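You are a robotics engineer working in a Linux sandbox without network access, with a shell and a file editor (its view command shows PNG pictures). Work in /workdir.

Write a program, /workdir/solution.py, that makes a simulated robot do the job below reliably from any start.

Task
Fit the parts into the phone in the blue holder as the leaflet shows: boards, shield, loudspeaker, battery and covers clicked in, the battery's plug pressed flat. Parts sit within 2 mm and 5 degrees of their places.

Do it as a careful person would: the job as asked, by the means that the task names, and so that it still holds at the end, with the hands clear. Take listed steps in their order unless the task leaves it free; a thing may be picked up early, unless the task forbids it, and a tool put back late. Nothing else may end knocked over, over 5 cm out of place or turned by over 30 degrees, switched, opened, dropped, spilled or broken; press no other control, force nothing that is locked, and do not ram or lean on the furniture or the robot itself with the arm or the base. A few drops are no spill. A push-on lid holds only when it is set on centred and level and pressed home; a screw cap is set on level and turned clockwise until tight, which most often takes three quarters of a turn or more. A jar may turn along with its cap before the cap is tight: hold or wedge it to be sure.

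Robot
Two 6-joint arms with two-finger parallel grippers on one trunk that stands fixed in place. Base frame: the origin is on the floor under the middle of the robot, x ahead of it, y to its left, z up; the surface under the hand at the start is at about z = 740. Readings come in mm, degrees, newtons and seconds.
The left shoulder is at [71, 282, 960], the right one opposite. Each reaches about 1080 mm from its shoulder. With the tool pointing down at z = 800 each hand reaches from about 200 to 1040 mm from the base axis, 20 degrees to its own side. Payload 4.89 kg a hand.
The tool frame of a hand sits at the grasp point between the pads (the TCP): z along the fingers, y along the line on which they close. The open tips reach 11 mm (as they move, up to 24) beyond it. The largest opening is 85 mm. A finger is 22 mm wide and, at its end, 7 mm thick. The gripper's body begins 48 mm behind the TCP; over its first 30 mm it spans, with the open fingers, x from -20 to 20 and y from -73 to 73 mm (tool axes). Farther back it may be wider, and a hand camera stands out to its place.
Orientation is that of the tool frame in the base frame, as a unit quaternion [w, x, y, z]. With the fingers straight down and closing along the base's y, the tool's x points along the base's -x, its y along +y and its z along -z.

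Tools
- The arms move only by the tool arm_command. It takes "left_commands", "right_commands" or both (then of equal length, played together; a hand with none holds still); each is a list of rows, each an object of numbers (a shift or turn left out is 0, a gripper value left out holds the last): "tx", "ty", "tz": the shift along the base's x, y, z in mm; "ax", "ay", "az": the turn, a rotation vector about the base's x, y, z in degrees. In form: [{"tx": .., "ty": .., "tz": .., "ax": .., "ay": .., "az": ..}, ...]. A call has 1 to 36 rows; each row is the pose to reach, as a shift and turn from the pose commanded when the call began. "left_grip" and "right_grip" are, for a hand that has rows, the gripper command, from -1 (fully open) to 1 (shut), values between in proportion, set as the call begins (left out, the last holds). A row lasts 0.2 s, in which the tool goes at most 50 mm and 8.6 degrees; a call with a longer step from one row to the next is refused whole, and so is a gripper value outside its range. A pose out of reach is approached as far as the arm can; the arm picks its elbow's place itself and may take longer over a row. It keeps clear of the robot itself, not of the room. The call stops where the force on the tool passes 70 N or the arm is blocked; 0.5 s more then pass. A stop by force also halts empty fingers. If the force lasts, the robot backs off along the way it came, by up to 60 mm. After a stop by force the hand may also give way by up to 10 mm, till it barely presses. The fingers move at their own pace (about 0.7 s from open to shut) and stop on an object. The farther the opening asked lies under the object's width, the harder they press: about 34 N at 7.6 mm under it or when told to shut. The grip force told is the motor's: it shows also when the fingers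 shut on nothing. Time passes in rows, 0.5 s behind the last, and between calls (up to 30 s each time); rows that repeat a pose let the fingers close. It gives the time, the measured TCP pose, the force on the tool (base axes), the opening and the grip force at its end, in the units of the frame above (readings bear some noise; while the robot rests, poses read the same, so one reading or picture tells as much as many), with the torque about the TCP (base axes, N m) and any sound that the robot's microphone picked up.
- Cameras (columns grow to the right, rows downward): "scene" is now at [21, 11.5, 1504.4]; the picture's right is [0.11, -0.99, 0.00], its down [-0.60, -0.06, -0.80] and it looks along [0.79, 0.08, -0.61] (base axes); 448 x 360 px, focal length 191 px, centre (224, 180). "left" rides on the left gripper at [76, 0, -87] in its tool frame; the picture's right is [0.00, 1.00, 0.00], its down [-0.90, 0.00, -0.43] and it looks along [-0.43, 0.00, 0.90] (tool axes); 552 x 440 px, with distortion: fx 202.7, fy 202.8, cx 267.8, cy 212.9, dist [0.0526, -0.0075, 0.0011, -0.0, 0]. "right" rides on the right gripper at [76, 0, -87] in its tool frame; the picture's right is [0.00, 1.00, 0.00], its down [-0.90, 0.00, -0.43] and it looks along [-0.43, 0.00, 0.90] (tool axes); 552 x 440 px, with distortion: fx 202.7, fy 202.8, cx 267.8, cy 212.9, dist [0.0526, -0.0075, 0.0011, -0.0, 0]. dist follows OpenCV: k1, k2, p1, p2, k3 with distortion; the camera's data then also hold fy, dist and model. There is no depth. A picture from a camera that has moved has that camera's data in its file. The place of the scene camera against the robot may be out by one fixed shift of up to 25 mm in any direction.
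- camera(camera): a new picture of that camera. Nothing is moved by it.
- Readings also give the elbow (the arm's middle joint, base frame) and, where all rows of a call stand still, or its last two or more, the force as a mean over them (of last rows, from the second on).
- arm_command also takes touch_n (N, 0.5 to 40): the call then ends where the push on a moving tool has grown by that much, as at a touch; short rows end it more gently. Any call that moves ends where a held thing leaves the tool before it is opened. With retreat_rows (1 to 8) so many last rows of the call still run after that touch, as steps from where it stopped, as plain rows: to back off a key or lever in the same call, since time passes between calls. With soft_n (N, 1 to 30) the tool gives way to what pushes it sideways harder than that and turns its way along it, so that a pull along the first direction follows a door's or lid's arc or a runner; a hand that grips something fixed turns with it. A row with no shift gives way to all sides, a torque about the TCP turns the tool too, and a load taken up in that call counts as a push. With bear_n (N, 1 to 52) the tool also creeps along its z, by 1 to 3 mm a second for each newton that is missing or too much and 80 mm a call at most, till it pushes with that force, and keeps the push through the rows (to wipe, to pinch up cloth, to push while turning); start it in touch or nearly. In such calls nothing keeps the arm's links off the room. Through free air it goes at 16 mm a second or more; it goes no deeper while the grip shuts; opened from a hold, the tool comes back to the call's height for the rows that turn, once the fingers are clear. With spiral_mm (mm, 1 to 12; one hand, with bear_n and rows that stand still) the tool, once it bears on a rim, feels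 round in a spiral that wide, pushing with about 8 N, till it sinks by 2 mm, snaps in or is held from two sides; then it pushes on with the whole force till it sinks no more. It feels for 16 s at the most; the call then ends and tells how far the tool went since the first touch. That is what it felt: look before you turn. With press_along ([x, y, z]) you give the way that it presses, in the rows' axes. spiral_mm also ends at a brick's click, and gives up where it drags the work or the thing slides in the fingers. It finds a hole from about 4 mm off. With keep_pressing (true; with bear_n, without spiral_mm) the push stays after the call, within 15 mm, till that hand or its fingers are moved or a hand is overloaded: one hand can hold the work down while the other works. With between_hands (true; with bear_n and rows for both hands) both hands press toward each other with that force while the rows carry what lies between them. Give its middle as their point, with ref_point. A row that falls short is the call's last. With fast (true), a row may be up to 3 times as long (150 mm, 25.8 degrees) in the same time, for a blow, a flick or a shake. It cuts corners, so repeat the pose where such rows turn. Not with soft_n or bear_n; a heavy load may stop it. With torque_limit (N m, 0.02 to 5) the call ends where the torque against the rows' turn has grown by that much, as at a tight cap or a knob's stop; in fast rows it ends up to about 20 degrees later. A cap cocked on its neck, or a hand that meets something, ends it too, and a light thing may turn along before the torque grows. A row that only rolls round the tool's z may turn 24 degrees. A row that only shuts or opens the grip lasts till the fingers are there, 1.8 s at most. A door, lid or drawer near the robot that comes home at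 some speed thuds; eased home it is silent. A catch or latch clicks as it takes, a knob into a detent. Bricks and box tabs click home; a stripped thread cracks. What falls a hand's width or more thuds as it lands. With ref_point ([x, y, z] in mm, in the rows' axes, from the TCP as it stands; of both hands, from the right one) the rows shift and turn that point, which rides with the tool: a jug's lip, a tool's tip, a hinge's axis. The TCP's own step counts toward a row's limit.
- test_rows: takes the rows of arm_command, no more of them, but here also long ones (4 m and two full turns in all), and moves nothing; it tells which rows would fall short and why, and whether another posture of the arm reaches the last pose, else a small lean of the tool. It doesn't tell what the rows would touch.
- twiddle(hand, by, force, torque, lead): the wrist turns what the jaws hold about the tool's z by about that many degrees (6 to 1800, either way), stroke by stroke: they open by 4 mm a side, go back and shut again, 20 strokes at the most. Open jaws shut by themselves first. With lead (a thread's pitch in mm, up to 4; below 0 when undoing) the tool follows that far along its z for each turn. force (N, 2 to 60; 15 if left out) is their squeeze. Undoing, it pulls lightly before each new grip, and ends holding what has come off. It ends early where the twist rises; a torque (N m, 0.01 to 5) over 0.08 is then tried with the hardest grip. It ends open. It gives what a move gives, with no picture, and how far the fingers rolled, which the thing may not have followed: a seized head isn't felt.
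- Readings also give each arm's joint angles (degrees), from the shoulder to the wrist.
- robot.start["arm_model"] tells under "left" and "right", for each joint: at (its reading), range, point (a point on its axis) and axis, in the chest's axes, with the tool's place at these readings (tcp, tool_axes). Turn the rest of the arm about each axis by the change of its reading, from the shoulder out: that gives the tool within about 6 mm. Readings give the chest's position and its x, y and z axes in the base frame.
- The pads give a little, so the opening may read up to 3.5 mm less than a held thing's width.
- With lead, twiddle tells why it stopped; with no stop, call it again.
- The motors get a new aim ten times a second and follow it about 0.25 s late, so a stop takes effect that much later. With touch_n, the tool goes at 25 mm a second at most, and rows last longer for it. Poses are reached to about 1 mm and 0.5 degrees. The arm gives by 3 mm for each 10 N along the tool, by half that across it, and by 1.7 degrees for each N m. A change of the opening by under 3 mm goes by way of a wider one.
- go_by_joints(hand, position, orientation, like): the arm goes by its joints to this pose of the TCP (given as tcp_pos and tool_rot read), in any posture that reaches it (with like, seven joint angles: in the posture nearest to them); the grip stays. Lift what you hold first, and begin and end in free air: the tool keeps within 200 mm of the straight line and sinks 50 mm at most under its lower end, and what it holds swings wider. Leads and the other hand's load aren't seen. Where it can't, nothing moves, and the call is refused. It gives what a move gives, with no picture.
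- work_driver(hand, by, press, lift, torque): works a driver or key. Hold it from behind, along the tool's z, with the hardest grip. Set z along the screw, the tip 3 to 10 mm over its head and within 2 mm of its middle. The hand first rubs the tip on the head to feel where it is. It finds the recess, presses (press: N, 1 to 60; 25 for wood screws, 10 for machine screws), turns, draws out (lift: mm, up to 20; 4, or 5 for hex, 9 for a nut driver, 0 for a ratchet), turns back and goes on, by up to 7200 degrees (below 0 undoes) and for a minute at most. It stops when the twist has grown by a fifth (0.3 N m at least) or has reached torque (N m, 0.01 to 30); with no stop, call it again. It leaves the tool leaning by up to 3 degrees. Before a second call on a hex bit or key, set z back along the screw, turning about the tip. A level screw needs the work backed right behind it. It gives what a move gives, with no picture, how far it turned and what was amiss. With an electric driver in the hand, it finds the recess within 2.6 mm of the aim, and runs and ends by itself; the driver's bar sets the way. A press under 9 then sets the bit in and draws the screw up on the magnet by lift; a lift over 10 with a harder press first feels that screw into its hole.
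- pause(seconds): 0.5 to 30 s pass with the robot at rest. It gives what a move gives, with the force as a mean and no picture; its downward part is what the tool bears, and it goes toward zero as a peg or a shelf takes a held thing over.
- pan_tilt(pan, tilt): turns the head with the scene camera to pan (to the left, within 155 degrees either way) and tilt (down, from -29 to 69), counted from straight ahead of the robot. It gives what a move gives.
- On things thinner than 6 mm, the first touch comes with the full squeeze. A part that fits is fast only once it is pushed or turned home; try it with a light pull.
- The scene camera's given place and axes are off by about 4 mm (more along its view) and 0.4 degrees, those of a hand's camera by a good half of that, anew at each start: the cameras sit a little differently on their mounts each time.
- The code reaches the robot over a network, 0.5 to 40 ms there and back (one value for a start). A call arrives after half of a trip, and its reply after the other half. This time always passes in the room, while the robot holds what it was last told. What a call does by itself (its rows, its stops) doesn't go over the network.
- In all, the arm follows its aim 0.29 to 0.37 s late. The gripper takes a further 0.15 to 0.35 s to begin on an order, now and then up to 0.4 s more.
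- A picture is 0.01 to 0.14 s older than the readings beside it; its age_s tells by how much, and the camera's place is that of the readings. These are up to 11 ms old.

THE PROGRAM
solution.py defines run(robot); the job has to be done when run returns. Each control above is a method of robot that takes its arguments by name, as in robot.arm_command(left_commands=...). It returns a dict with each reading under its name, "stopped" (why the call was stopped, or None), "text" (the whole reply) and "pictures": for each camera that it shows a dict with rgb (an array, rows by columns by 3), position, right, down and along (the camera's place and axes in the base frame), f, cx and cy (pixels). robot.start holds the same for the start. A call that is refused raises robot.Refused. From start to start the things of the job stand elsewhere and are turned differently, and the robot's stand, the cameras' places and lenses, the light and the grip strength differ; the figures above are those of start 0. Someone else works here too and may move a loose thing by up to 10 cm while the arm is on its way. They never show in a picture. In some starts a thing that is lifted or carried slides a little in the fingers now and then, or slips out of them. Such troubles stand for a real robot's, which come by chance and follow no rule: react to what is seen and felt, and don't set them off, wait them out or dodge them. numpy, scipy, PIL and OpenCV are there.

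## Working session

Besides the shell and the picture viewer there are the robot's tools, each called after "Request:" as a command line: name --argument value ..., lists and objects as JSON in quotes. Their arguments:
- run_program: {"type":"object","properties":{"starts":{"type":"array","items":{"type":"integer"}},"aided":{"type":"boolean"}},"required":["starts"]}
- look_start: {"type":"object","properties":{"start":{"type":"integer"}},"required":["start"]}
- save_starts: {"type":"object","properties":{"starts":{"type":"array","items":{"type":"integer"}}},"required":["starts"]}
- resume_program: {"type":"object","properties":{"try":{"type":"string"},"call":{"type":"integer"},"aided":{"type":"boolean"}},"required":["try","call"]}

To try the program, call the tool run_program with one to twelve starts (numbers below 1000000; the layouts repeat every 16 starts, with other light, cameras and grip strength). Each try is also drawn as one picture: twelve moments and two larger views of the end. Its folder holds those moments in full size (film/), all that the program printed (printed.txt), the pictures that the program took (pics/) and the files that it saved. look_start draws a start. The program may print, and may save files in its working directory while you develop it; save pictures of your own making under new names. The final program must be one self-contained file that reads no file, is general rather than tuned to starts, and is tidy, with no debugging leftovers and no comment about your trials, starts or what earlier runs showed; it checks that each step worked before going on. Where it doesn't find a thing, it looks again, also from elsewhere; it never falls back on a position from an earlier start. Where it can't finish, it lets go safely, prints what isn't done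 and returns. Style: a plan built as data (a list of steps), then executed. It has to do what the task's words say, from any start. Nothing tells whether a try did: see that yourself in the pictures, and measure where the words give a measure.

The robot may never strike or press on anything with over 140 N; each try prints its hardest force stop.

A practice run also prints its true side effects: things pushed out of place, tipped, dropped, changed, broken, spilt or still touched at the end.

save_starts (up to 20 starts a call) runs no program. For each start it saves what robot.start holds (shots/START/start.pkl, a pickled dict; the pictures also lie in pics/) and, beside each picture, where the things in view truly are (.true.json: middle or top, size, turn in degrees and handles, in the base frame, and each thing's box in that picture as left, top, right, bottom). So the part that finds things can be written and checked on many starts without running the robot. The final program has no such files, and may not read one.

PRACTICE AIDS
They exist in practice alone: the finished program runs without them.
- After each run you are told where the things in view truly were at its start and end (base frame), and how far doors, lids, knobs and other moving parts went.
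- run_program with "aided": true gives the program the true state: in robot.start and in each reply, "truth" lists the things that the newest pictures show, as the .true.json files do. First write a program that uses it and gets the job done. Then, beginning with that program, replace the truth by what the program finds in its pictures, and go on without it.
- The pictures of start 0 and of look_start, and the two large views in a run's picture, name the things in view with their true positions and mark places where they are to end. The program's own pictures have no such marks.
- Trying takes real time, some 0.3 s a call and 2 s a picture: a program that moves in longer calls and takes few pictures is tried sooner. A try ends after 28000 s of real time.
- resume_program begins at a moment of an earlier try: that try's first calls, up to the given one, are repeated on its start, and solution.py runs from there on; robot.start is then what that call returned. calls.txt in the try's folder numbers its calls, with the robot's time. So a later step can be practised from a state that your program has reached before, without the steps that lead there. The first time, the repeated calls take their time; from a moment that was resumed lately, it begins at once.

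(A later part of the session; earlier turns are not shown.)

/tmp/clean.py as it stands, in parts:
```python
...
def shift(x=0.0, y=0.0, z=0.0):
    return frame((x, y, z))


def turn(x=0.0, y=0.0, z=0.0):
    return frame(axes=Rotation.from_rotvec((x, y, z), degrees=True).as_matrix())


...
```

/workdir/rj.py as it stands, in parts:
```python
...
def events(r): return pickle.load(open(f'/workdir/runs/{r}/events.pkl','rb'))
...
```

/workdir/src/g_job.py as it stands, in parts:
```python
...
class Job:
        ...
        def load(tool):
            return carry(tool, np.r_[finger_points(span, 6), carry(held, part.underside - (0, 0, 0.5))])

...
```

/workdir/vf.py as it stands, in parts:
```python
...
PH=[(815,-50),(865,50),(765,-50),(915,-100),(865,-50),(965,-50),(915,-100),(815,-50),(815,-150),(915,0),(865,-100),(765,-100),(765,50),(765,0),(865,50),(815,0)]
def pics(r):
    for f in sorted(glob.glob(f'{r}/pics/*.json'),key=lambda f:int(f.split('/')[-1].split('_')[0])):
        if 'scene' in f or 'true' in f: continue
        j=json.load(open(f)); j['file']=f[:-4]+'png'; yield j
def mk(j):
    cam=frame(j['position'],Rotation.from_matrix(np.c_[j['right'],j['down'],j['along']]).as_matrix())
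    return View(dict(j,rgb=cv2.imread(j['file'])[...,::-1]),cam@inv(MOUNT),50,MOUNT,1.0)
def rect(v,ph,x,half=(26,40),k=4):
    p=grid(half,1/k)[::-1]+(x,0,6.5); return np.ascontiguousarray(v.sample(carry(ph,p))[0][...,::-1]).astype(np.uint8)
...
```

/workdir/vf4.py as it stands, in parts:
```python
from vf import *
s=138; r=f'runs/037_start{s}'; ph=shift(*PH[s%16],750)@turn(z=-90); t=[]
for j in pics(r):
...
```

View /workdir/pics/hidden.png

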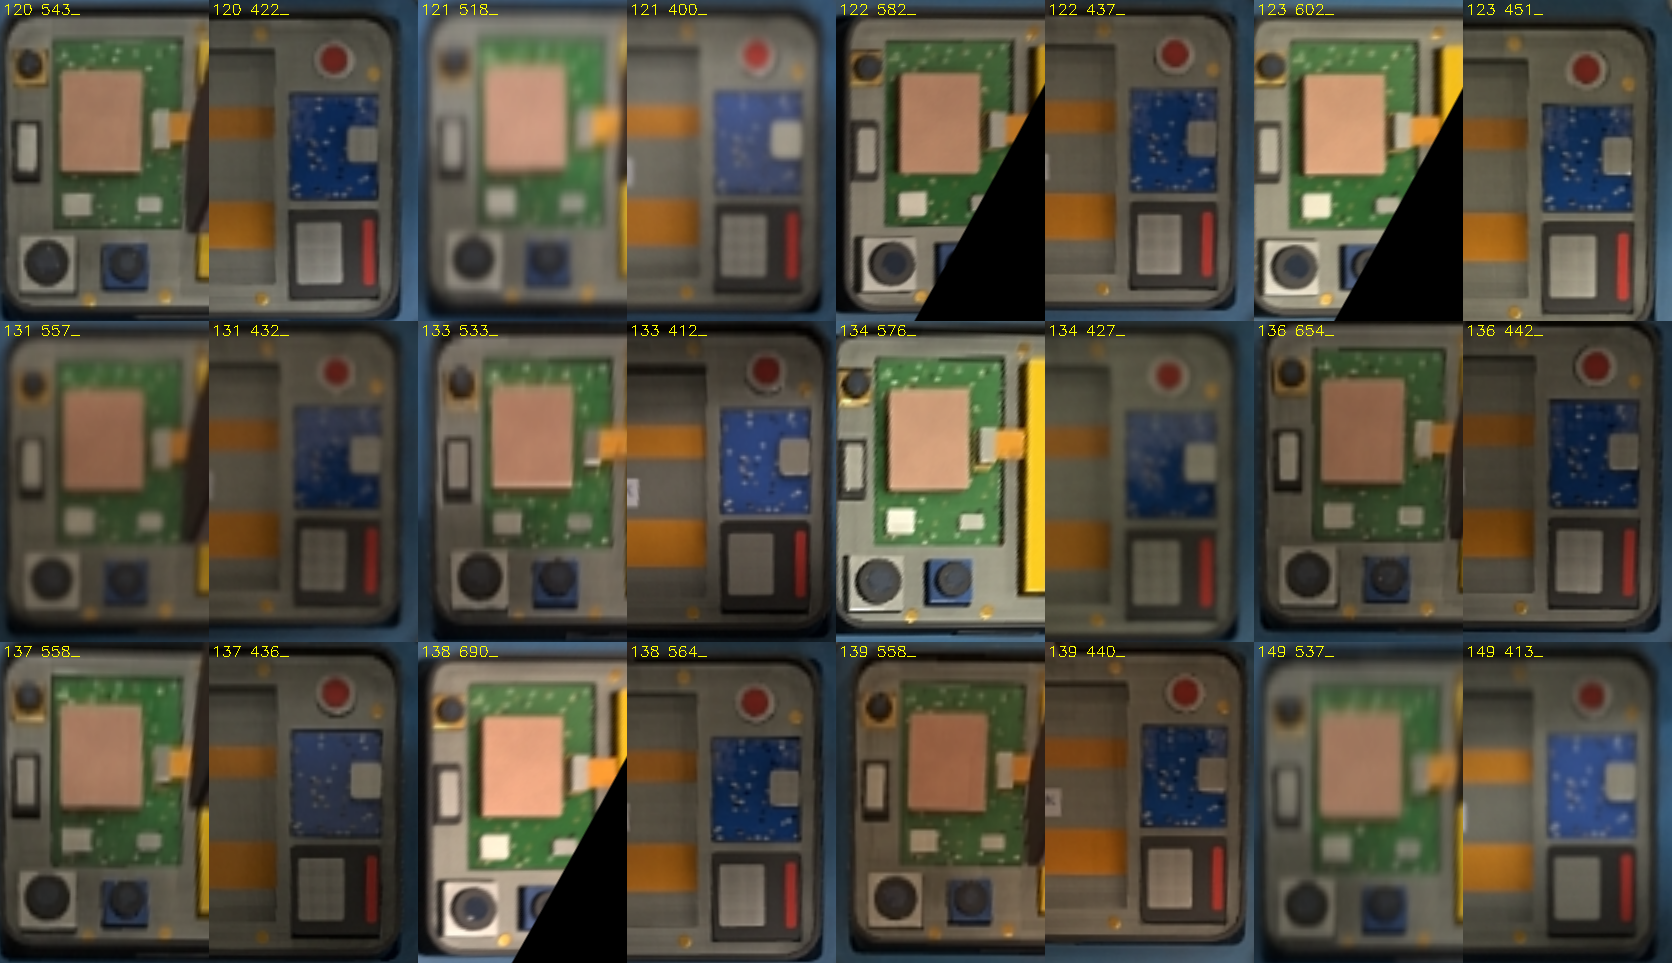

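View /workdir/pics/seq138.png

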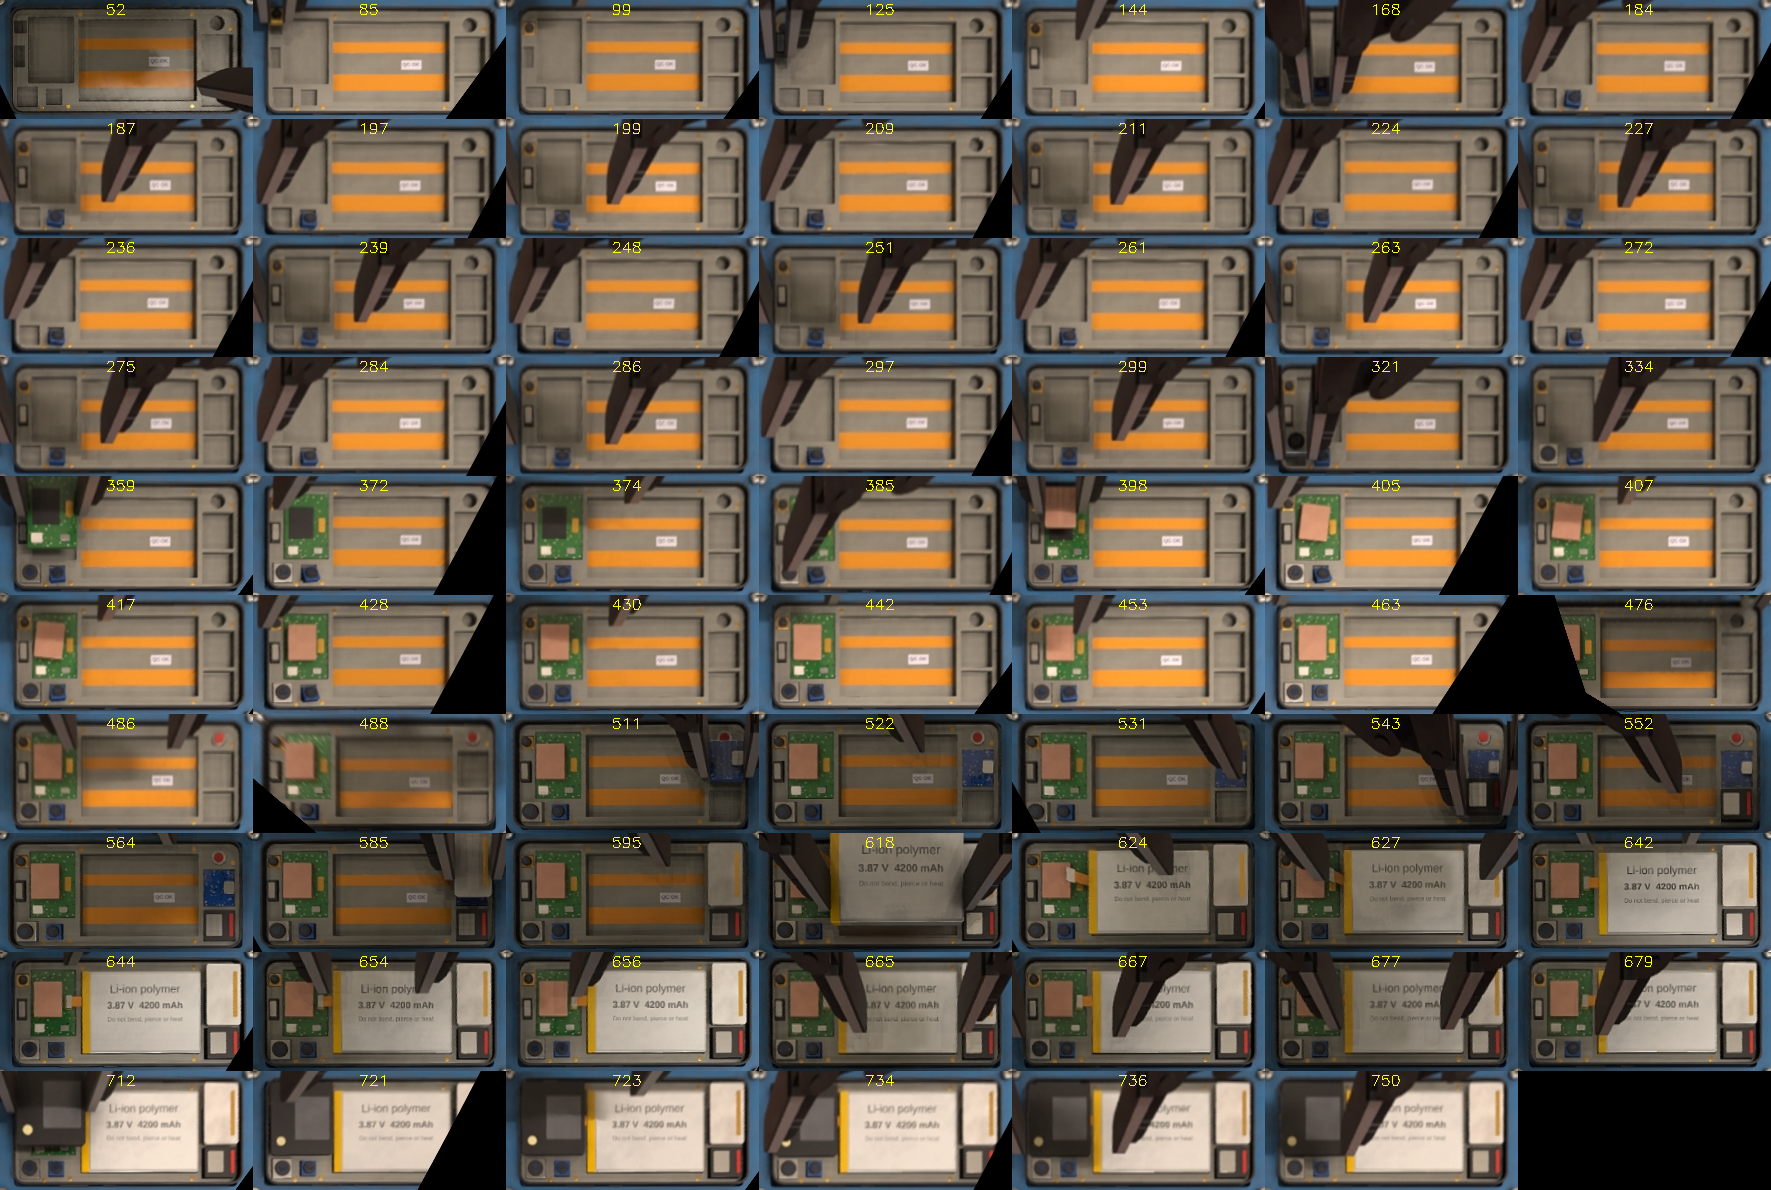

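```bash
cd /workdir && cat > vf5.py <<'E'
from vf import *
s=138; r=f'runs/037_start{s}'; ph=shift(*PH[s%16],750)@turn(z=-90); t=[]
for j in pics(r):
    n=int(j['file'].split('/')[-1].split('_')[0])
    if n<180 or n>690 or j['position'][2]>930 or norm(np.array(j['position'][:2])+(76,0)-PH[s%16])>130: continue
    im=rect(mk(j),ph@shift(0,-26),-51,(11,11),8); cv2.putText(im,f"{n}",(2,14),0,.5,(0,255,255),1); t.append(im)
print(len(t))
while len(t)%10: t.append(t[0]*0)
cv2.imwrite('pics/wide138.png',np.vstack([np.hstack(t[i:i+10]) for i in range(0,len(t),10)]))
E
python3 vf5.py; cat src/f_plan.py; cat src/z_debug.py
```

```text
57


# ---------------------------------------------------------------- choosing grips and ways

class Relief:
    """The heights of things on the bench, one for each square millimetre."""
    ORIGIN = (300, -700)

    def __init__(self, things):
        self.heights = np.full((1400, 900), BENCH_HEIGHT, np.float32)
        for pose, blocks in things:
            for block in blocks:
                corners = self.cells(carry(pose, np.insert(outline(block), 2, block.face, 1)))
                cv2.fillConvexPoly(self.heights, corners, float(pose[2, 3] + block.face))

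    def cells(self, points):
        return np.clip(np.round(points[..., :2] - self.ORIGIN), 0, (899, 1399)).astype(np.int32)

    def under(self, points, values=None):
        cells = self.cells(points)
        return (self.heights if values is None else values)[cells[..., 1], cells[..., 0]]

    def rise(self, points):
        """How far points have to rise to be clear of everything."""
        return float((self.under(points) - points[..., 2]).max())

    def way(self, start, end, corners, part):
        """Of the ways round some corners, the one with the least under it: its corner and height."""
        def highest(heights, deep, wide):
            return cv2.dilate(heights, np.ones((int(wide), int(deep)), np.uint8))

        def cost(points):
            return self.under(points, clutter).mean() * norm(points[-1] - points[0])

        deep, wide = part.body.width + 4, part.body.length + 24
        steps_beside, steps_ahead = (np.float32(np.abs(slope) > 1) for slope in np.gradient(self.heights))
        clutter = highest(steps_beside, deep, wide) + 0.3 * highest(steps_ahead, deep, wide) + 0.05
        legs = min((np.linspace([start, corner], [corner, end], 100, axis=1) for corner in corners),
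                   key=lambda pair: cost(pair[0]) + cost(pair[1]))
        return legs[1, 0], float(self.under(legs, highest(self.heights, deep + 40, wide + 20)).max())


Grip = namedtuple("Grip", "cost tool side span depth")      # the tool's pose is in the part's axes
Grasp = namedtuple("Grasp", "cost hand tool grip grounded goal")    # the goal is where it takes the part
Push = namedtuple("Push", "cost hand tool end grounded")
ROOM = 6                # how much wider than a part the fingers are as they come down


@lru_cache(maxsize=None)
def grips(part):
    """The ways to hold a part by two opposite sides."""
    body, found = part.body, []
    depth = min(body.face - body.base + 1, 3.9)
    for side in range(0, 360, 90 if part.period else 30):
        span, width = part.extent(side)
        for lean, aside in product(range(-40, 61, 2), (0, -0.16, 0.16, -0.32, 0.32) if width > 20 else (0,)):
            near = 1 if lean >= 0 else -1
            corner = aside * width - near * min(PAD, 0.6 / max(np.tan(np.radians(abs(lean))), 1e-6))
            tool = (turn(z=side) @ shift(0, corner, body.face - depth) @ turn(z=90)
                    @ pointing(lean) @ shift(-near * PAD, 0, -tip_length(span)))
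            found.append(Grip(max(lean / 20, -lean / 8) + 5 * abs(aside), tool, side, span, depth))
    return found


@lru_cache(maxsize=None)
def pushers():
    """The ways to push along -x with the shut fingertips, their leading edge at the origin; with costs."""
    found = []
    for heading, lean in product(range(0, 360, 90), range(0, STEEPEST + 1, 6)):
        tool = turn(z=heading) @ pointing(lean)
        points = carry(tool, finger_points(0))
        low = points[points[:, 2] < points[:, 2].min() + 1.3]
        overhang = 40 / lean if heading == 180 and lean else 0
        found.append((lean / 40 + overhang, shift(-low[:, 0].min(), -low[:, 1].mean(), -low[:, 2].min()) @ tool))
    return found


@dataclass
class Planner:
    """Chooses how to get at one part, wherever it lies."""
    part: Part
    hands: list             # the handier one first
    relief: Relief
    home: np.ndarray
    spare: np.ndarray       # open ground on which the part can be turned and gripped anew
    tried: list             # the tool's poses in earlier attempts

    def staleness(self, tool):
        return 3 * sum(norm((other - tool) * (40, 40, 40, 1)) < 9 for other in self.tried)

    def grasp(self, pose):
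        """The best way to take the part home, or else to the spare place."""
        choices = []
        for grip in grips(self.part):
            tool = pose @ grip.tool
            rise = self.relief.rise(carry(tool, finger_points(grip.span + 2, ROOM - 2)))
            bite = grip.depth - max(0, rise)
            if bite < 0.9:
                continue
            rides_up = rise > 0.5 and abs(grip.tool[2, 0]) < 0.15
            cost = (grip.cost + max(0, rise - 1.1) + 10 * max(0, 1.7 - bite) + 2 * rides_up
                    + 10 * abs(tool[2, 1]) + 1 + tool[0, 0] + self.staleness(tool))
            for rank, hand in enumerate(self.hands):
                grasp = Grasp(cost + rank, hand, up(tool, max(0, rise)), grip, rise > -0.5, self.home)
                crosswise = abs(wrap(grip.side, self.part.period or 30)) / 45
                choices += [grasp._replace(cost=grasp.cost + crosswise),
                            grasp._replace(cost=grasp.cost + 4, goal=self.spare)]
        for grasp in sorted(choices, key=lambda choice: choice.cost):
            if grasp.hand.reaches(grasp.tool):
                homeward = grasp.goal is self.home
                yaws = range(0, 360, homeward and self.part.period or 15)
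                for yaw in sorted(yaws, key=lambda yaw: abs(wrap(yaw + homeward * grasp.grip.side))):
                    if grasp.hand.reaches(grasp.goal @ turn(z=yaw) @ grasp.grip.tool):
                        return grasp._replace(goal=grasp.goal @ turn(z=yaw))
        return None

    def push(self, pose, goal):
        """The best way to push a side of the part in to where it would be at a goal."""
        body, choices = self.part.body, []
        depth = min(body.face - body.base + 0.5, 3)
        for side, share in product(range(0, 360, 90), (0, -0.35, 0.35)):
            span, width = self.part.extent(side)
            wall, aside = goal @ turn(z=side) @ shift(span / 2), share * max(width, 13)
            edge = carry(inv(wall) @ pose @ turn(z=side),
                         [(span / 2, y, body.face) for y in (aside, -width / 2, width / 2)])
            if edge[0, 0] < -0.4:
                continue
            sweep = np.outer(np.arange(0, edge[:, 0].max() + 4.5, 1.5), wall[:3, 0])
            for cost, pusher in pushers():
                end = wall @ shift(-0.7, edge[0, 1], edge[0, 2] - depth) @ pusher
                if not any(hand.reaches(end) for hand in self.hands):
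                    continue
                rise = self.relief.rise(carry(end, finger_points(0)) + sweep[:, None])
                bite, end = depth - max(0, rise), up(end, max(0, rise))
                start = shift(*sweep[-1]) @ end
                need = min(edge[0, 0], 4) - 8 * pose[:3, 2] @ wall[:3, 0]
                cost = (cost + abs(share)) / 2 + 3 * max(0, 1.4 - bite) + 4 - need + self.staleness(start)
                choices += [Push(cost + rank, hand, start, end, rise > -0.5) for rank, hand in enumerate(self.hands)
                            if bite > 0.4 and hand.reaches(start) and hand.reaches(end)]
        return min(choices, key=lambda choice: choice.cost, default=None)

    def slid(self, pose, goal):
        """How the part will lie once pushed to a goal: level on even ground, else as it lies now."""
        underside = carry(goal, self.part.underside)
        if tilt_of(pose) > 1 and np.ptp(self.relief.under(underside)) > 2:
            return frame(goal[:3, 3], pose[:3, :3])
        return up(goal, min(0.5, self.relief.rise(underside)))

    def freeing(self, pose):
        """Pushes that slide the part on, never uphill, each with the cost of the grasp that follows it."""
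        level = shift(*pose[:3, 3]) @ turn(z=yaw_of(pose))
        for side in range(0, 360, 90):
            span, width = self.part.extent(side)
            way = (level @ turn(z=side))[:3, 0]
            front = carry(pose @ turn(z=side), [(span / 2 - 1, y, self.part.body.base)
                                                for y in np.linspace(1.5 - width / 2, width / 2 - 1.5, 20)])
            lowest = front[:, 2].max()
            for length in range(2, 48, 2):
                ground = self.relief.under(front + length * way).max()
                if ground > lowest + 1.2:
                    break
                lowest = min(lowest, ground)
                if length in (4, 8, 14, 22, 32, 46):
                    goal = shift(*length * way) @ level
                    push = self.push(pose, goal)
                    if push and gap(push.tool, push.end)[:3] @ way > 1:
                        grasp = self.grasp(self.slid(pose, goal))
                        then = grasp.cost + length / 15 if grasp else 30 - length / 15
                        yield push._replace(cost=push.cost + 2 + then)

    def by_corners(self, pose):
        """Ways to get the part away from a wall by its corners, as if it were a box square to the phone."""
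        twist = wrap(yaw_of(inv(self.home) @ pose), 90)
        length, width = np.ptp(outline(self.part.body) @ turn(z=twist)[:2, :2], axis=0)
        box = replace(self.part, blocks=(self.part.body._replace(length=length, width=width),), period=180)
        planner, pose = replace(self, part=box, home=self.spare @ turn(z=90)), pose @ turn(z=-twist)
        return [move._replace(cost=move.cost + 3) for move in (planner.grasp(pose), *planner.freeing(pose)) if move]

    def best(self, pose):
        """What to do next about a part that is not at its place: a grasp or a push."""
        seen = inv(self.home) @ pose
        choices = [self.grasp(pose)]
        if norm(seen[:2, 3]) < 9 and abs(yaw_of(seen)) < 15:
            push = self.push(pose, self.home)
            choices.append(push and push._replace(cost=push.cost - 4))
        if all(choice is None or choice.cost > 3.5 for choice in choices):
            choices += self.freeing(pose)
        if all(choice is None or choice.cost > 7 for choice in choices):
            choices += self.by_corners(pose)
        if not any(choices):
            raise Trouble("it lies where the fingers cannot get at it")
        return min(filter(None, choices), key=lambda choice: choice.cost)


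import pickle, time, traceback
np.set_printoptions(precision=2, suppress=True, linewidth=200)
cv2.setNumThreads(1)
LOG = []; TRUTH = {}; CALLS = []; EVENTS = []; STATE = {}
class Spy:
    def __init__(s, r):
        s.r = r; s.start = r.start; s.Refused = r.Refused; s.n = 0; s.note(r.start); STATE['spy'] = s
    def note(s, rep):
        for t in rep.get('truth') or []: TRUTH[t['name']] = t
    def __getattr__(s, name):
        def call(**k):
            rep = getattr(s.r, name)(**k); s.n += 1; s.note(rep)
            ex = [l.split('; the commanded')[0] for l in rep['text'].split('\n') if not l.startswith(('clock', 'left_', 'right_', 'chest', 'head', 'left joints', 'right joints', 'truth', 'taken')) and 'changed by as much' not in l and 'stops so far' not in l]
            if ex: print('   #', s.n, ex)
            CALLS.append((s.n, name, k, {a: b for a, b in rep.items() if a not in ('pictures', 'truth', 'text')}))
            return rep
        return call
_look = Hand.look
def look(s):
    v = _look(s)
    LOG.append(dict(n=s.robot.n, side=s.side, png=cv2.imencode('.png', v.rgb.astype(np.uint8))[1], lens=v.lens, dist=v.distortion, tool=v.tool, opening=s.opening, mount=v.mount, blur=v.blur, cast=v.cast,
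                    by=[f.name for f in traceback.extract_stack()[:-1] if f.name not in ('look_from', 'wrapped', '<listcomp>')][-3:], truth=dict(TRUTH), notes={}))
    v.notes = LOG[-1]['notes']
    return v
Hand.look = look
def tr(part):
    t = TRUTH.get(part.name)
    return '' if not t else f"T{t['centre']} {t['yaw']} tilt {t['tilt']} {t['foot_top_z']}".replace('.0', '')
def P(pose): return f"{pose[:3, 3].round(1)} {yaw_of(pose):.1f} tilt {tilt_of(pose):.0f}"
def ev(kind, part, text, **k):
    print(f"[{STATE['spy'].n}] {kind} {part.name[:14] if part else ''} {text}"); EVENTS.append(dict(n=STATE['spy'].n, kind=kind, part=part and part.name, truth=part and TRUTH.get(part.name), **k))
def after(cls, name, report):
    inner = getattr(cls, name)
    def wrapped(*a, **k):
        r = inner(*a, **k); report(r, *a, **k); return r
    wrapped.__name__ = name; setattr(cls, name, wrapped)
def OFF(j, part, pose):
    s = inv(j.home(part)) @ pose
    return np.r_[s[:3, 3], yaw_of(s), tilt_of(s)]
after(Job, 'calibrate', lambda r, j, side: ev('CALIB', None, f"{side} {P(j.holder)} blur {j.hand.blur:.2f} cast {j.hand.cast}", phone=j.holder))
after(Job, 'find_parts', lambda r, j: ev('PARTS', None, f"{len(j.posts)} boards {[(P(p), round(b[0].length), round(b[0].width)) for p, b in j.boards]} wrong {[p.name for p, q in j.posts.items() if p.name in TRUTH and norm(q[:2, 3] - TRUTH[p.name]['centre'][:2]) > 4]}", boards=[(p, [tuple(x) for x in b]) for p, b in j.boards], loose={p.name: q for p, q in j.posts.items()}))
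after(Job, 'inspect', lambda r, j, shapes, point, views: ev('SEE', r[1], f"{r[0]:.2f} {'ube'[shapes.index(r[1])]}{len(views)} " + (f"off {OFF(j, r[1], r[2]).round(1)}" if norm(OFF(j, r[1], r[2])[:2]) < 9 else P(r[2])) + f" {tr(r[1])}", score=r[0], pose=r[2], off=OFF(j, r[1], r[2]), point=point, views=len(views), stance=shapes.index(r[1]), shapes=len(shapes)))
after(Job, 'in_hand', lambda r, j, part, held: ev('HELD', part, f"{gap(held, r)[:3]} w {j.hand.opening} F {j.hand.reading('gripper_force')} {tr(part)}", pose=j.hand.pose @ r, d=gap(held, r)[:3]))
after(Job, 'press', lambda r, j, part: ev('PRESS', part, f"{r} {j.hand.sounds}", ok=r))
after(Job, 'press_plug', lambda r, j: ev('PLUG', None, ''))
def said(r, p, pose):
    t = r.tool
    text = f"{r.hand.side} lean {np.degrees(np.arcsin(-t[2, 0])):.0f} head {wrap(yaw_of(t) + 180):.0f} cost {r.cost:.1f} grounded {r.grounded}"
    if isinstance(r, Push): ev('PUSH', p.part, text + f" way {gap(r.tool, r.end)[:3]}")
    else: ev('GRASP', p.part, text + f" span {r.grip.span} {'home' if norm(gap(p.home, r.goal)[:3]) < 1 else 'spare ' + P(r.goal)}")
after(Planner, 'best', said)
_fit = fit
def fit(views, blocks, pose, free=FLAT, scales=(2, 1)):
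    r = _fit(views, blocks, pose, free, scales)
    if free == (2,):
        part = next(q for p in PARTS for q in stances(p) if q.blocks is blocks)
        ev('SUNK', part, f"{gap(pose, r[0])[2]:.2f} match {r[1]:.2f}", d=gap(pose, r[0])[2], match=r[1], pose=pose)
    return r
PLAN = [Step(s.words, getattr(Job, s.action.__name__), s.arguments) for s in PLAN]
_run = run
def run(robot):
    t = time.time()
    try: _run(Spy(robot))
    except Exception: print(traceback.format_exc())
    pickle.dump(LOG, open('log.pkl', 'wb')); pickle.dump(CALLS, open('calls.pkl', 'wb')); pickle.dump(EVENTS, open('events.pkl', 'wb'))
    print('real', round(time.time() - t), 'cpu', round(time.process_time()))
    print('\n' * 4000)
```

View /workdir/pics/wide138.png

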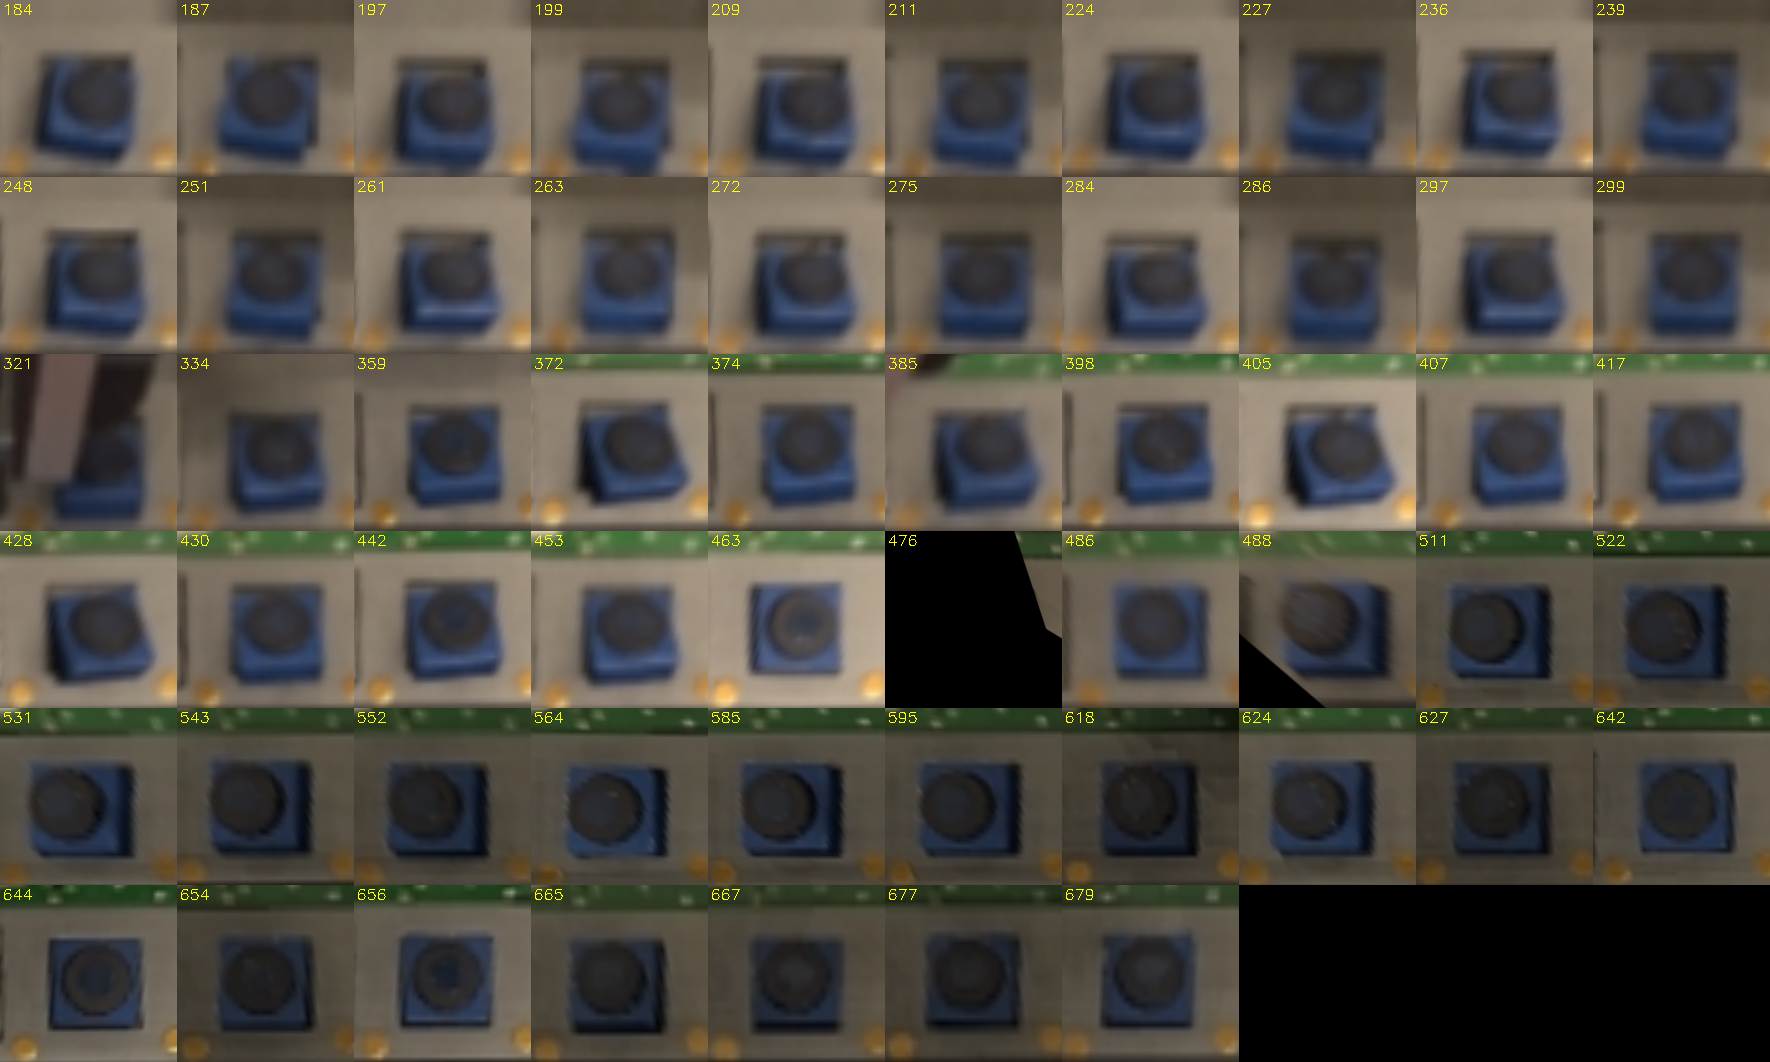

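```bash
cd /workdir && ls src x_*.py 2>/dev/null; cat src/x_tip.py src/x_turn.py 2>/dev/null; cat x_tip.py x_turn.py 2>/dev/null; cat src/d_search.py; cat nom.sh
```

```text
x_common.py
x_drop.py
x_flip.py
x_plug.py
x_tip.py
x_turn.py
x_wall.py

src:
a_head.py
b_models.py
c_vision.py
d_search.py
e_arm.py
f_plan.py
g_job.py
z_debug.py

ATTEMPTS = 10
RNG = np.random.default_rng()
def tip(j, part):
    """drag a fingertip over a fitted part"""
    for k in range(2):
        a = RNG.choice([0, 180] if part is EARPIECE else [0, 90, 180, 270]); way = (j.home(part) @ turn(z=a))[:3, 0]
        seated = j.reach_over(j.home(part) @ shift(0, 0, part.top) @ turn(z=90), 0, 20); hand = j.hand
        if part in (EARPIECE, FRONT_CAMERA): seated = shift(0, -7, 0) @ seated
        hand.hover(seated, 0, (0.8, 0.6, 2)); hand.touch(up(seated, -3))
        low = up(hand.aim, -1.5); d = RNG.uniform(2, 4.5)
        hand.move(low, low, shift(*d * way) @ up(low, 2), shift(*1.3 * d * way) @ up(low, 5), up(low, 12), step=1)
        n = STATE['n0'] = STATE['spy'].n; ev('DROP', part, f'tip {a} {d:.1f}')
        try: j.check_part(part); ev('DONE', part, f"calls {STATE['spy'].n - n} {tr(part)}", ok=True)
        except Trouble as e:
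            ev('DONE', part, f"FAILED {e} calls {STATE['spy'].n - n} {tr(part)}", ok=False); j.let_go(); break
    STATE['n0'] = 1e9
STATE['n0'] = 1e9
_find = Job.find
def find(j, part, doubts):
    if STATE['spy'].n - STATE['n0'] > 150: raise Trouble('budget')
    return _find(j, part, doubts)
Job.find = find
PLAN = PLAN[:4] + [s for p in PARTS if not p.clicks for s in (Step('fit', Job.fit_part, (p,)), Step('tip', tip, (p,)))] + fitting(BATTERY) + [Step('plug', Job.press_plug)]

RNG = np.random.default_rng()
_grips = grips
def experiment(j, part, slot, ledge):
    global grips
    j.waiting.pop(part, None); tried = []; fails = 0; done = 0; pending = None
    spare = shift(-135, 0.9 * slot) @ up(j.holder, BENCH)
    point = j.posts[part][:3, 3]
    while fails < 4:
        try:
            if pending: j.hand.look_from(j.hand.towards(shift(point[0], point[1], BENCH_HEIGHT + 60), WIDEST))
            t = TRUTH[part.name]; k = 0 if t['tilt'] < 50 else 1 if t['tilt'] > 130 else 2; point = np.array(t['centre'])
            if pending: ev('TURN', part, f"{pending} -> {'ube'[k]} {(point - goal[:3, 3]).round()}", how=pending, to='ube'[k], d=point - goal[:3, 3]); pending = None
            _, stance, pose = j.inspect((stances(part)[k],), point, [])
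            hands = j.hands_for(point); relief = j.relief()
            if done >= 9:
                move = Planner(stance, hands, relief, j.holder @ shift(0.45 * slot + 9, 0, FLOOR), spare, tried).grasp(pose)
                if move: j.put(stance, j.pick(stance, pose, move), move)
                return
            if ledge:
                a, d = [(0, 1), (0, 2.2), (30, 0.5), (30, -0.7), (45, -1)][RNG.integers(5)]
                goal = j.holder @ shift(slot, -52 - d, 3.9) @ turn(z=90) @ turn(y=-a)
                move = Planner(stance, hands, relief, goal, spare, tried).best(pose); tried.append(move.tool)
                if isinstance(move, Push): fails += 0.5; j.push(pose, move); j.hand.look(); continue
                j.put(stance, j.pick(stance, pose, move), move)
                pending = ('ube'[k], 'ledge', a, d) if norm(gap(move.goal, goal)[:3]) < 1 else ('ube'[k], 'spare', 0, 0)
            else:
                sides = (90, 270) if part is EARPIECE or k == 2 else range(360)
                grips = lambda p: [g for g in _grips(p) if g.side in sides and abs(-g.tool[2, 0] - np.sin(np.radians(42))) < 0.02] if k < 2 else [g for g in _grips(p) if g.side in (0, 180)]
                move = Planner(stance, hands, relief, spare, spare, tried).grasp(pose); grips = _grips
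                if move is None:
                    move = Planner(stance, hands, relief, spare @ turn(z=60), spare @ turn(z=60), tried).grasp(pose)
                    if move is None: raise Trouble('no grasp')
                    j.put(stance, j.pick(stance, pose, move), move._replace(goal=spare @ turn(z=70))); goal = spare; pending = ('ube'[k], 'spare', 0, 0); fails += 1; continue
                tried.append(move.tool); held = j.pick(stance, pose, move); hand = j.hand
                if k < 2: a = [-45, -58, -66][RNG.integers(3)]; tool = turn(z=-90 * hand.outward) @ pointing(a)
                else: a = 32 * RNG.choice([-1, 1]); tool = turn(x=a) @ pointing(np.degrees(np.arcsin(-move.grip.tool[2, 0])))
                goal = frame(spare[:3, 3], (tool @ held)[:3, :3])
                hand.move(up(hand.aim, 25)); hand.move(up(goal @ inv(held), 60), rest=3); hand.trim(0.5)
                low = goal @ inv(held); low = up(low, BENCH_HEIGHT + 2 - min(carry(low, finger_points(move.grip.span, 6))[:, 2].min(), carry(goal, stance.underside)[:, 2].min() - 1) + 8 * (a < -60))
                hand.move(low, step=6, rest=2); hand.set_opening(move.grip.span + 8); hand.move(up(hand.aim, 50), step=10)
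                hand.move(shift(*hand.aim[:3, 3]) @ shift(-20, 0, 20) @ pointing(10))
                pending = ('ube'[k], 'lean', a, 0)
            done += 1; fails = 0; tried = []; point = goal[:3, 3]
        except Trouble as e:
            print('trouble', e); fails += 1; grips = _grips; j.let_go()
    ev('STUCK', part, tr(part))
def experiments(j):
    ledge = round(j.holder[0, 3]) in range(760, 770) or round(j.holder[1, 3] / 50) % 2 == 0
    for part, slot in zip([p for p in PARTS if not p.clicks], (70, 35, 0, -35, -70)): experiment(j, part, slot, ledge)
PLAN = PLAN[:4] + [Step('turn', experiments)]


# ---------------------------------------------------------------- searching pictures

def grid(half, pitch):
    """Points in a plane, evenly round its origin."""
    xs, ys = (pitch * np.arange(-n, n + 1) for n in np.ceil(np.multiply(half, (1, 1)) / pitch))
    return np.dstack(np.meshgrid(xs, ys, 0))


def plan_view(views, plane, points):
    """The views blended on a plane, nearer and squarer ones counting for more; black where none sees it."""
    points = carry(plane, points)
    total, weights = 0, 1e-9
    for view in views:
        colours, seen = view.sample(points)
        to_camera = (view.camera[:3, 3] - points) / 100
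        weight = (seen * np.maximum(to_camera @ plane[:3, 2], 0) ** 3 / (to_camera ** 2).sum(2) ** 4.5)[..., None]
        total, weights = total + weight * colours / view.cast, weights + weight
    return (total / weights).astype(np.float32)


def edge_field(image):
    """The way that edges run, as vectors of twice the angle, and their strength."""
    down, along = np.gradient(np.atleast_3d(image), axis=(0, 1))
    return (np.dstack([(along ** 2 - down ** 2).mean(2), (2 * along * down).mean(2)]),
            (along ** 2 + down ** 2).mean(2, keepdims=True))


def tints(image):
    """Brightness, up to that of white, and two hues that do not change with the light."""
    mixed = np.log((image + 2) / COLOURS["white"][0]) @ np.array([[0.18, 1, 0], [0.18, -1, -1], [0.18, 0, 1]])
    return np.minimum(mixed, (0, np.inf, np.inf)).astype(np.float32)


def outside(block, points):
    """How far points lie outside a block's plan."""
    past = np.abs(points[..., :2] - block[:2]) - np.divide(block[2:4], 2) + block.radius
    return norm(np.maximum(past, 0), axis=-1) + np.minimum(past.max(-1), 0) - block.radius


@lru_cache(maxsize=None)
def template(blocks, yaw, pitch, blur):
    """How blocks look from above: their tints, how much each pixel counts, and their edges."""
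    points = carry(turn(z=-yaw), grid(np.hypot(*blocks[0][2:4]) / 2 + blur, pitch))
    image, edges, length = np.array(COLOURS[blocks[0].material]), 0, 0
    for block in blocks:
        cover = ndtr(-outside(block, points) / blur)
        image = image + cover[..., None] * (COLOURS[block.material] - image)
        if block.material != "glass":
            field, strength = edge_field(cover)
            edges, length = edges + field, length + strength.sum()
    weight = ndtr(-1.5 * outside(blocks[0], points) / blur - (1 if blocks[1:] else 2.2))
    return tints(image), (weight / weight.sum()).astype(np.float32), (edges / length).astype(np.float32)


def likeness(image, blocks, yaws, pitch, blur):
    """For each yaw and pixel, how much the image there looks like the blocks: 1 at most."""
    def summed(values, weights):
        return cv2.matchTemplate(values, weights, cv2.TM_CCORR)

    seen = tints(image)
    field, strength = edge_field(np.log(image + 10))
    field, squares, light = field / (strength + 0.04 ** 2), (seen ** 2).sum(2), seen[..., 0].copy()
    scores = []
    for yaw in yaws:
        tint, weight, edges = template(blocks, yaw, pitch, blur)
        weighted = tint * weight[..., None]
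        power, brightness = (tint * weighted).sum(), weighted[..., 0].sum()
        miss = (summed(squares, weight) - 2 * summed(seen, weighted) + power
                - 0.7 * (summed(light, weight) - brightness) ** 2)
        leeway = 1 + 30 * (power - brightness ** 2)
        scores.append(summed(field, edges) - 3 * np.sqrt(np.maximum(miss, 0) / leeway + 0.03 ** 2))
    return np.array(scores)


def spot(views, part, planes, half, count, blur):
    """The likeliest poses of a part that lies on one of some parallel planes, the best first."""
    pitch = float(np.clip(part.body.length / 16, 0.7 * blur, 2))
    points = grid(np.add(half, np.hypot(*part.body[2:4]) / 2 + 2), pitch)
    yaws = np.arange(0, part.period or 1, 7.5 if part.body.width > 30 else 15)
    scores = np.array([likeness(plan_view(views, plane @ shift(z=(part.body.face + part.top) / 2), points),
                                part.blocks, yaws, pitch, float(np.hypot(blur, 0.5 * pitch))) for plane in planes])
    border = (len(points) - scores.shape[2]) // 2
    points, best, found = points[border:-border, border:-border], scores.max((0, 1)), []
    for _ in range(count):
        row, column = np.unravel_index(best.argmax(), best.shape)
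        level, yaw = np.unravel_index(scores[..., row, column].argmax(), scores.shape[:2])
        found.append((best[row, column], planes[level] @ shift(*points[row, column]) @ turn(z=yaws[yaw])))
        best[norm(points - points[row, column], axis=2) < max(8, part.body.length / 2)] = -np.inf
    return found


def locate(views, part, point, heights):
    """Finds a part that lies near a point, level or aslant: its likeness and its pose."""
    def spotted(slant):
        return spot(views, part, [shift(point[0], point[1], z) @ slant for z in heights], 14, 1, 0.8)[0]

    def best_fit(starts, free):
        fits = [fit(views, part.blocks, start, free + (5,) * bool(part.period), (1,)) for start in starts]
        return max(((match, spot(views, part, [pose], 0, 1, 0.8)[0][0], pose) for pose, match in fits),
                   key=lambda found: found[0] + found[1])

    level = best_fit([spotted(np.eye(4))[1]], (0, 1, 2))
    aslant = best_fit([level[2]], (0, 1, 2, 3, 4))
    if aslant[0] > 1.04 * level[0] or level[1] < 0.1:
        slants = sorted((spotted(turn(*np.multiply(way, angle))) for angle in (15, 35)
                         for way in ((1, 0), (0, 1), (-1, 0), (0, -1))), key=lambda found: -found[0])
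        aslant = best_fit([aslant[2], slants[0][1], slants[1][1]], (0, 1, 2, 3, 4))
    return (aslant if aslant[0] > 1.13 * level[0] or aslant[1] > level[1] + 0.08 else level)[1:]


def changes(before, after, plane, points):
    """How much each point of a plane looks unlike it did before, whatever the light."""
    old, new = (plan_view(views, plane, points) for views in (before, after))
    seen = cv2.erode(np.uint8((old * new).any(2)), np.ones((15, 15), np.uint8))
    old, new = np.log(old + 20), np.log(new + 20)
    new -= cv2.GaussianBlur(np.clip(new - old, -0.2, 0.2), (0, 0), 12)
    return seen * np.maximum(new - cv2.dilate(old, None), cv2.erode(old, None) - new).clip(0).sum(2)


def patches(views, plane, half, belongs):
    """The rectangles round the larger patches of some colour on a plane: pose, length and width."""
    points = grid(half, 2)
    mask = belongs(*plan_view(views, plane, points).transpose(2, 0, 1)).astype(np.uint8)
    mask = cv2.morphologyEx(mask, cv2.MORPH_OPEN, np.ones((3, 3), np.uint8))
    for contour in cv2.findContours(mask, cv2.RETR_EXTERNAL, cv2.CHAIN_APPROX_SIMPLE)[0]:
        corners = points[contour[:, 0, 1], contour[:, 0, 0], :2].astype(np.float32)
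        middle, sides, angle = cv2.minAreaRect(corners)
        if min(sides) > 60:
            yield plane @ shift(*middle) @ turn(z=angle + 90 * (sides[0] < sides[1])), max(sides), min(sides)
cd /workdir; grep -a -E "PUSH|spare|Looking again|Could not|PRESS.*False|Trace|out of reach" runs/$1_*/printed.txt | cut -c10-150 | sed 's/.printed.txt//; s/  */ /g; s/. Looking again.//; s/stopped in row.*hand)//'; grep -a -l "All parts" runs/$1_*/printed.txt | wc -l;  grep -a -o "wrong \['.*" runs/$1_*/printed.txt; python3 ck.py $1 | grep -v '\[\]'; date
```

```bash
cd /workdir && ls runs | sed 's/_.*//' | uniq -c | tr '\n' ' '; cat > vis.py <<'E'
import pickle,glob,sys,numpy as np
loose=('front camera','earpiece','wide camera','main camera','vibration motor')
R=[]
for f in sorted(glob.glob('runs/*/events.pkl')):
    if int(f.split('/')[1][:3])<int(sys.argv[1]): continue
    for e in pickle.load(open(f,'rb')):
        if e['kind']=='SEE' and e['part'] in loose and e['truth'] and e.get('stance',0)==0 and np.hypot(*e['off'][:2])<2.6 and e['score']>0.07:
            t=e['truth']; R.append((f.split('/')[1],e['n'],e['part'],e['off'],t['tilt'],t['foot_top_z'],t['centre'][2]))
import collections
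for p in loose:
    r=[x for x in R if x[2]==p]; 
    seat=collections.Counter((x[4],tuple(x[5])) for x in r).most_common(1)[0][0]
    ok=[x for x in r if x[4]<=1 and tuple(x[5])==seat[1]]; bad=[x for x in r if not(x[4]<=1 and tuple(x[5])==seat[1])]
    good=lambda x: x[3][4]<1 and abs(x[3][2])<0.1 and np.hypot(*x[3][:2])<1.3
    print(p,seat,'seated',len(ok),'seen unseated',sum(not good(x) for x in ok),'| unseated',len(bad),'seen seated',sum(map(good,bad)))
    for x in ok:
        if not good(x): print('   FN',x[0],x[1],x[3].round(1))
    for x in bad:
        if good(x): print('   FP',x[0],x[1],x[3].round(1),x[4],x[5])
E
python3 vis.py 18 | cut -c1-110 | head -70
```

```text
      1 002       1 003       1 005       1 006       1 007       2 008       2 009       2 010       2 011       1 012       4 013       6 014       6 015       8 016       6 017       8 018       6 019       6 020       5 021      12 022       6 023      12 024       6 025       6 026       6 027      12 028       1 029       1 030       1 031       1 032       1 033       1 034       1 035      12 036      12 037 front camera (0, (753.0, 757.0)) seated 84 seen unseated 6 | unseated 1 seen seated 0
   FN 020_start20 128 [-1.5  0.8 -0.1  7.7 17.2]
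   FN 020_start27 116 [-1.2  1.  -0.2  7.6 18. ]
   FN 020_start27 127 [-1.1  0.8 -0.1  3.8 14.1]
   FN 022_start54 100 [-0.3 -1.3  0.   1.4  0. ]
   FN 023_start31 109 [-1.5  1.3  0.4  5.5 15.9]
   FN 024_start74 255 [-0.8 -1.2  0.   3.8  0. ]
earpiece (0, (753.0, 757.0)) seated 79 seen unseated 0 | unseated 33 seen seated 9
   FP 021_start21 360 [-0.3 -0.9  0.  -0.3  0. ] 90 [740.0, 747.0]
   FP 021_start21 398 [-0.  -0.8  0.   0.   0. ] 90 [740.0, 747.0]
   FP 021_start21 406 [ 0.2 -0.9  0.   0.9  0. ] 90 [740.0, 747.0]
   FP 021_start21 684 [-0.4 -1.2  0.  -0.3  0. ] 90 [740.0, 747.0]
   FP 021_start26 476 [-0.4 -0.6  0.  -0.4  0. ] 180 [740.0, 744.0]
   FP 021_start29 583 [-0.6 -0.3  0.   0.6  0. ] 180 [740.0, 744.0]
   FP 021_start29 608 [-0.1 -0.3  0.   0.3  0. ] 180 [740.0, 744.0]
   FP 021_start29 634 [-0.5 -0.6  0.   1.8  0. ] 180 [740.0, 744.0]
   FP 023_start19 388 [-0.7  0.   0.   0.1  0. ] 180 [753.0, 757.0]
wide camera (0, (753.0, 758.0)) seated 78 seen unseated 6 | unseated 0 seen seated 0
   FN 018_start41 156 [-0.1 -1.3  0.  -1.6  0. ]
   FN 022_start51 147 [-0.7 -1.1  0.  -0.1  0. ]
   FN 024_start67 566 [ 0.7  0.9  1.9 -4.4 18.5]
   FN 024_start68 538 [-0.4  1.5  0.8  1.9 16.3]
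   FN 024_start85 139 [-0.6 -1.8  0.   0.7  0. ]
   FN 024_start85 512 [ 0.5  1.2 -0.1 -4.1 22.6]
main camera (0, (753.0, 759.0)) seated 82 seen unseated 0 | unseated 4 seen seated 0
vibration motor (0, (753.0, 757.0)) seated 76 seen unseated 6 | unseated 5 seen seated 0
   FN 023_start16 349 [0.9 1.1 0.  0.  0. ]
   FN 023_start26 365 [0.2 1.8 0.  0.1 0. ]
   FN 023_start26 381 [1.  1.3 0.  0.1 0. ]
   FN 024_start73 382 [ 0.1  1.3  0.  -0.   0. ]
   FN 024_start74 294 [-1.4 -0.2  1.6  2.6 16. ]
   FN 027_start31 418 [-0.2  0.8  0.5  1.2 13.4]
```

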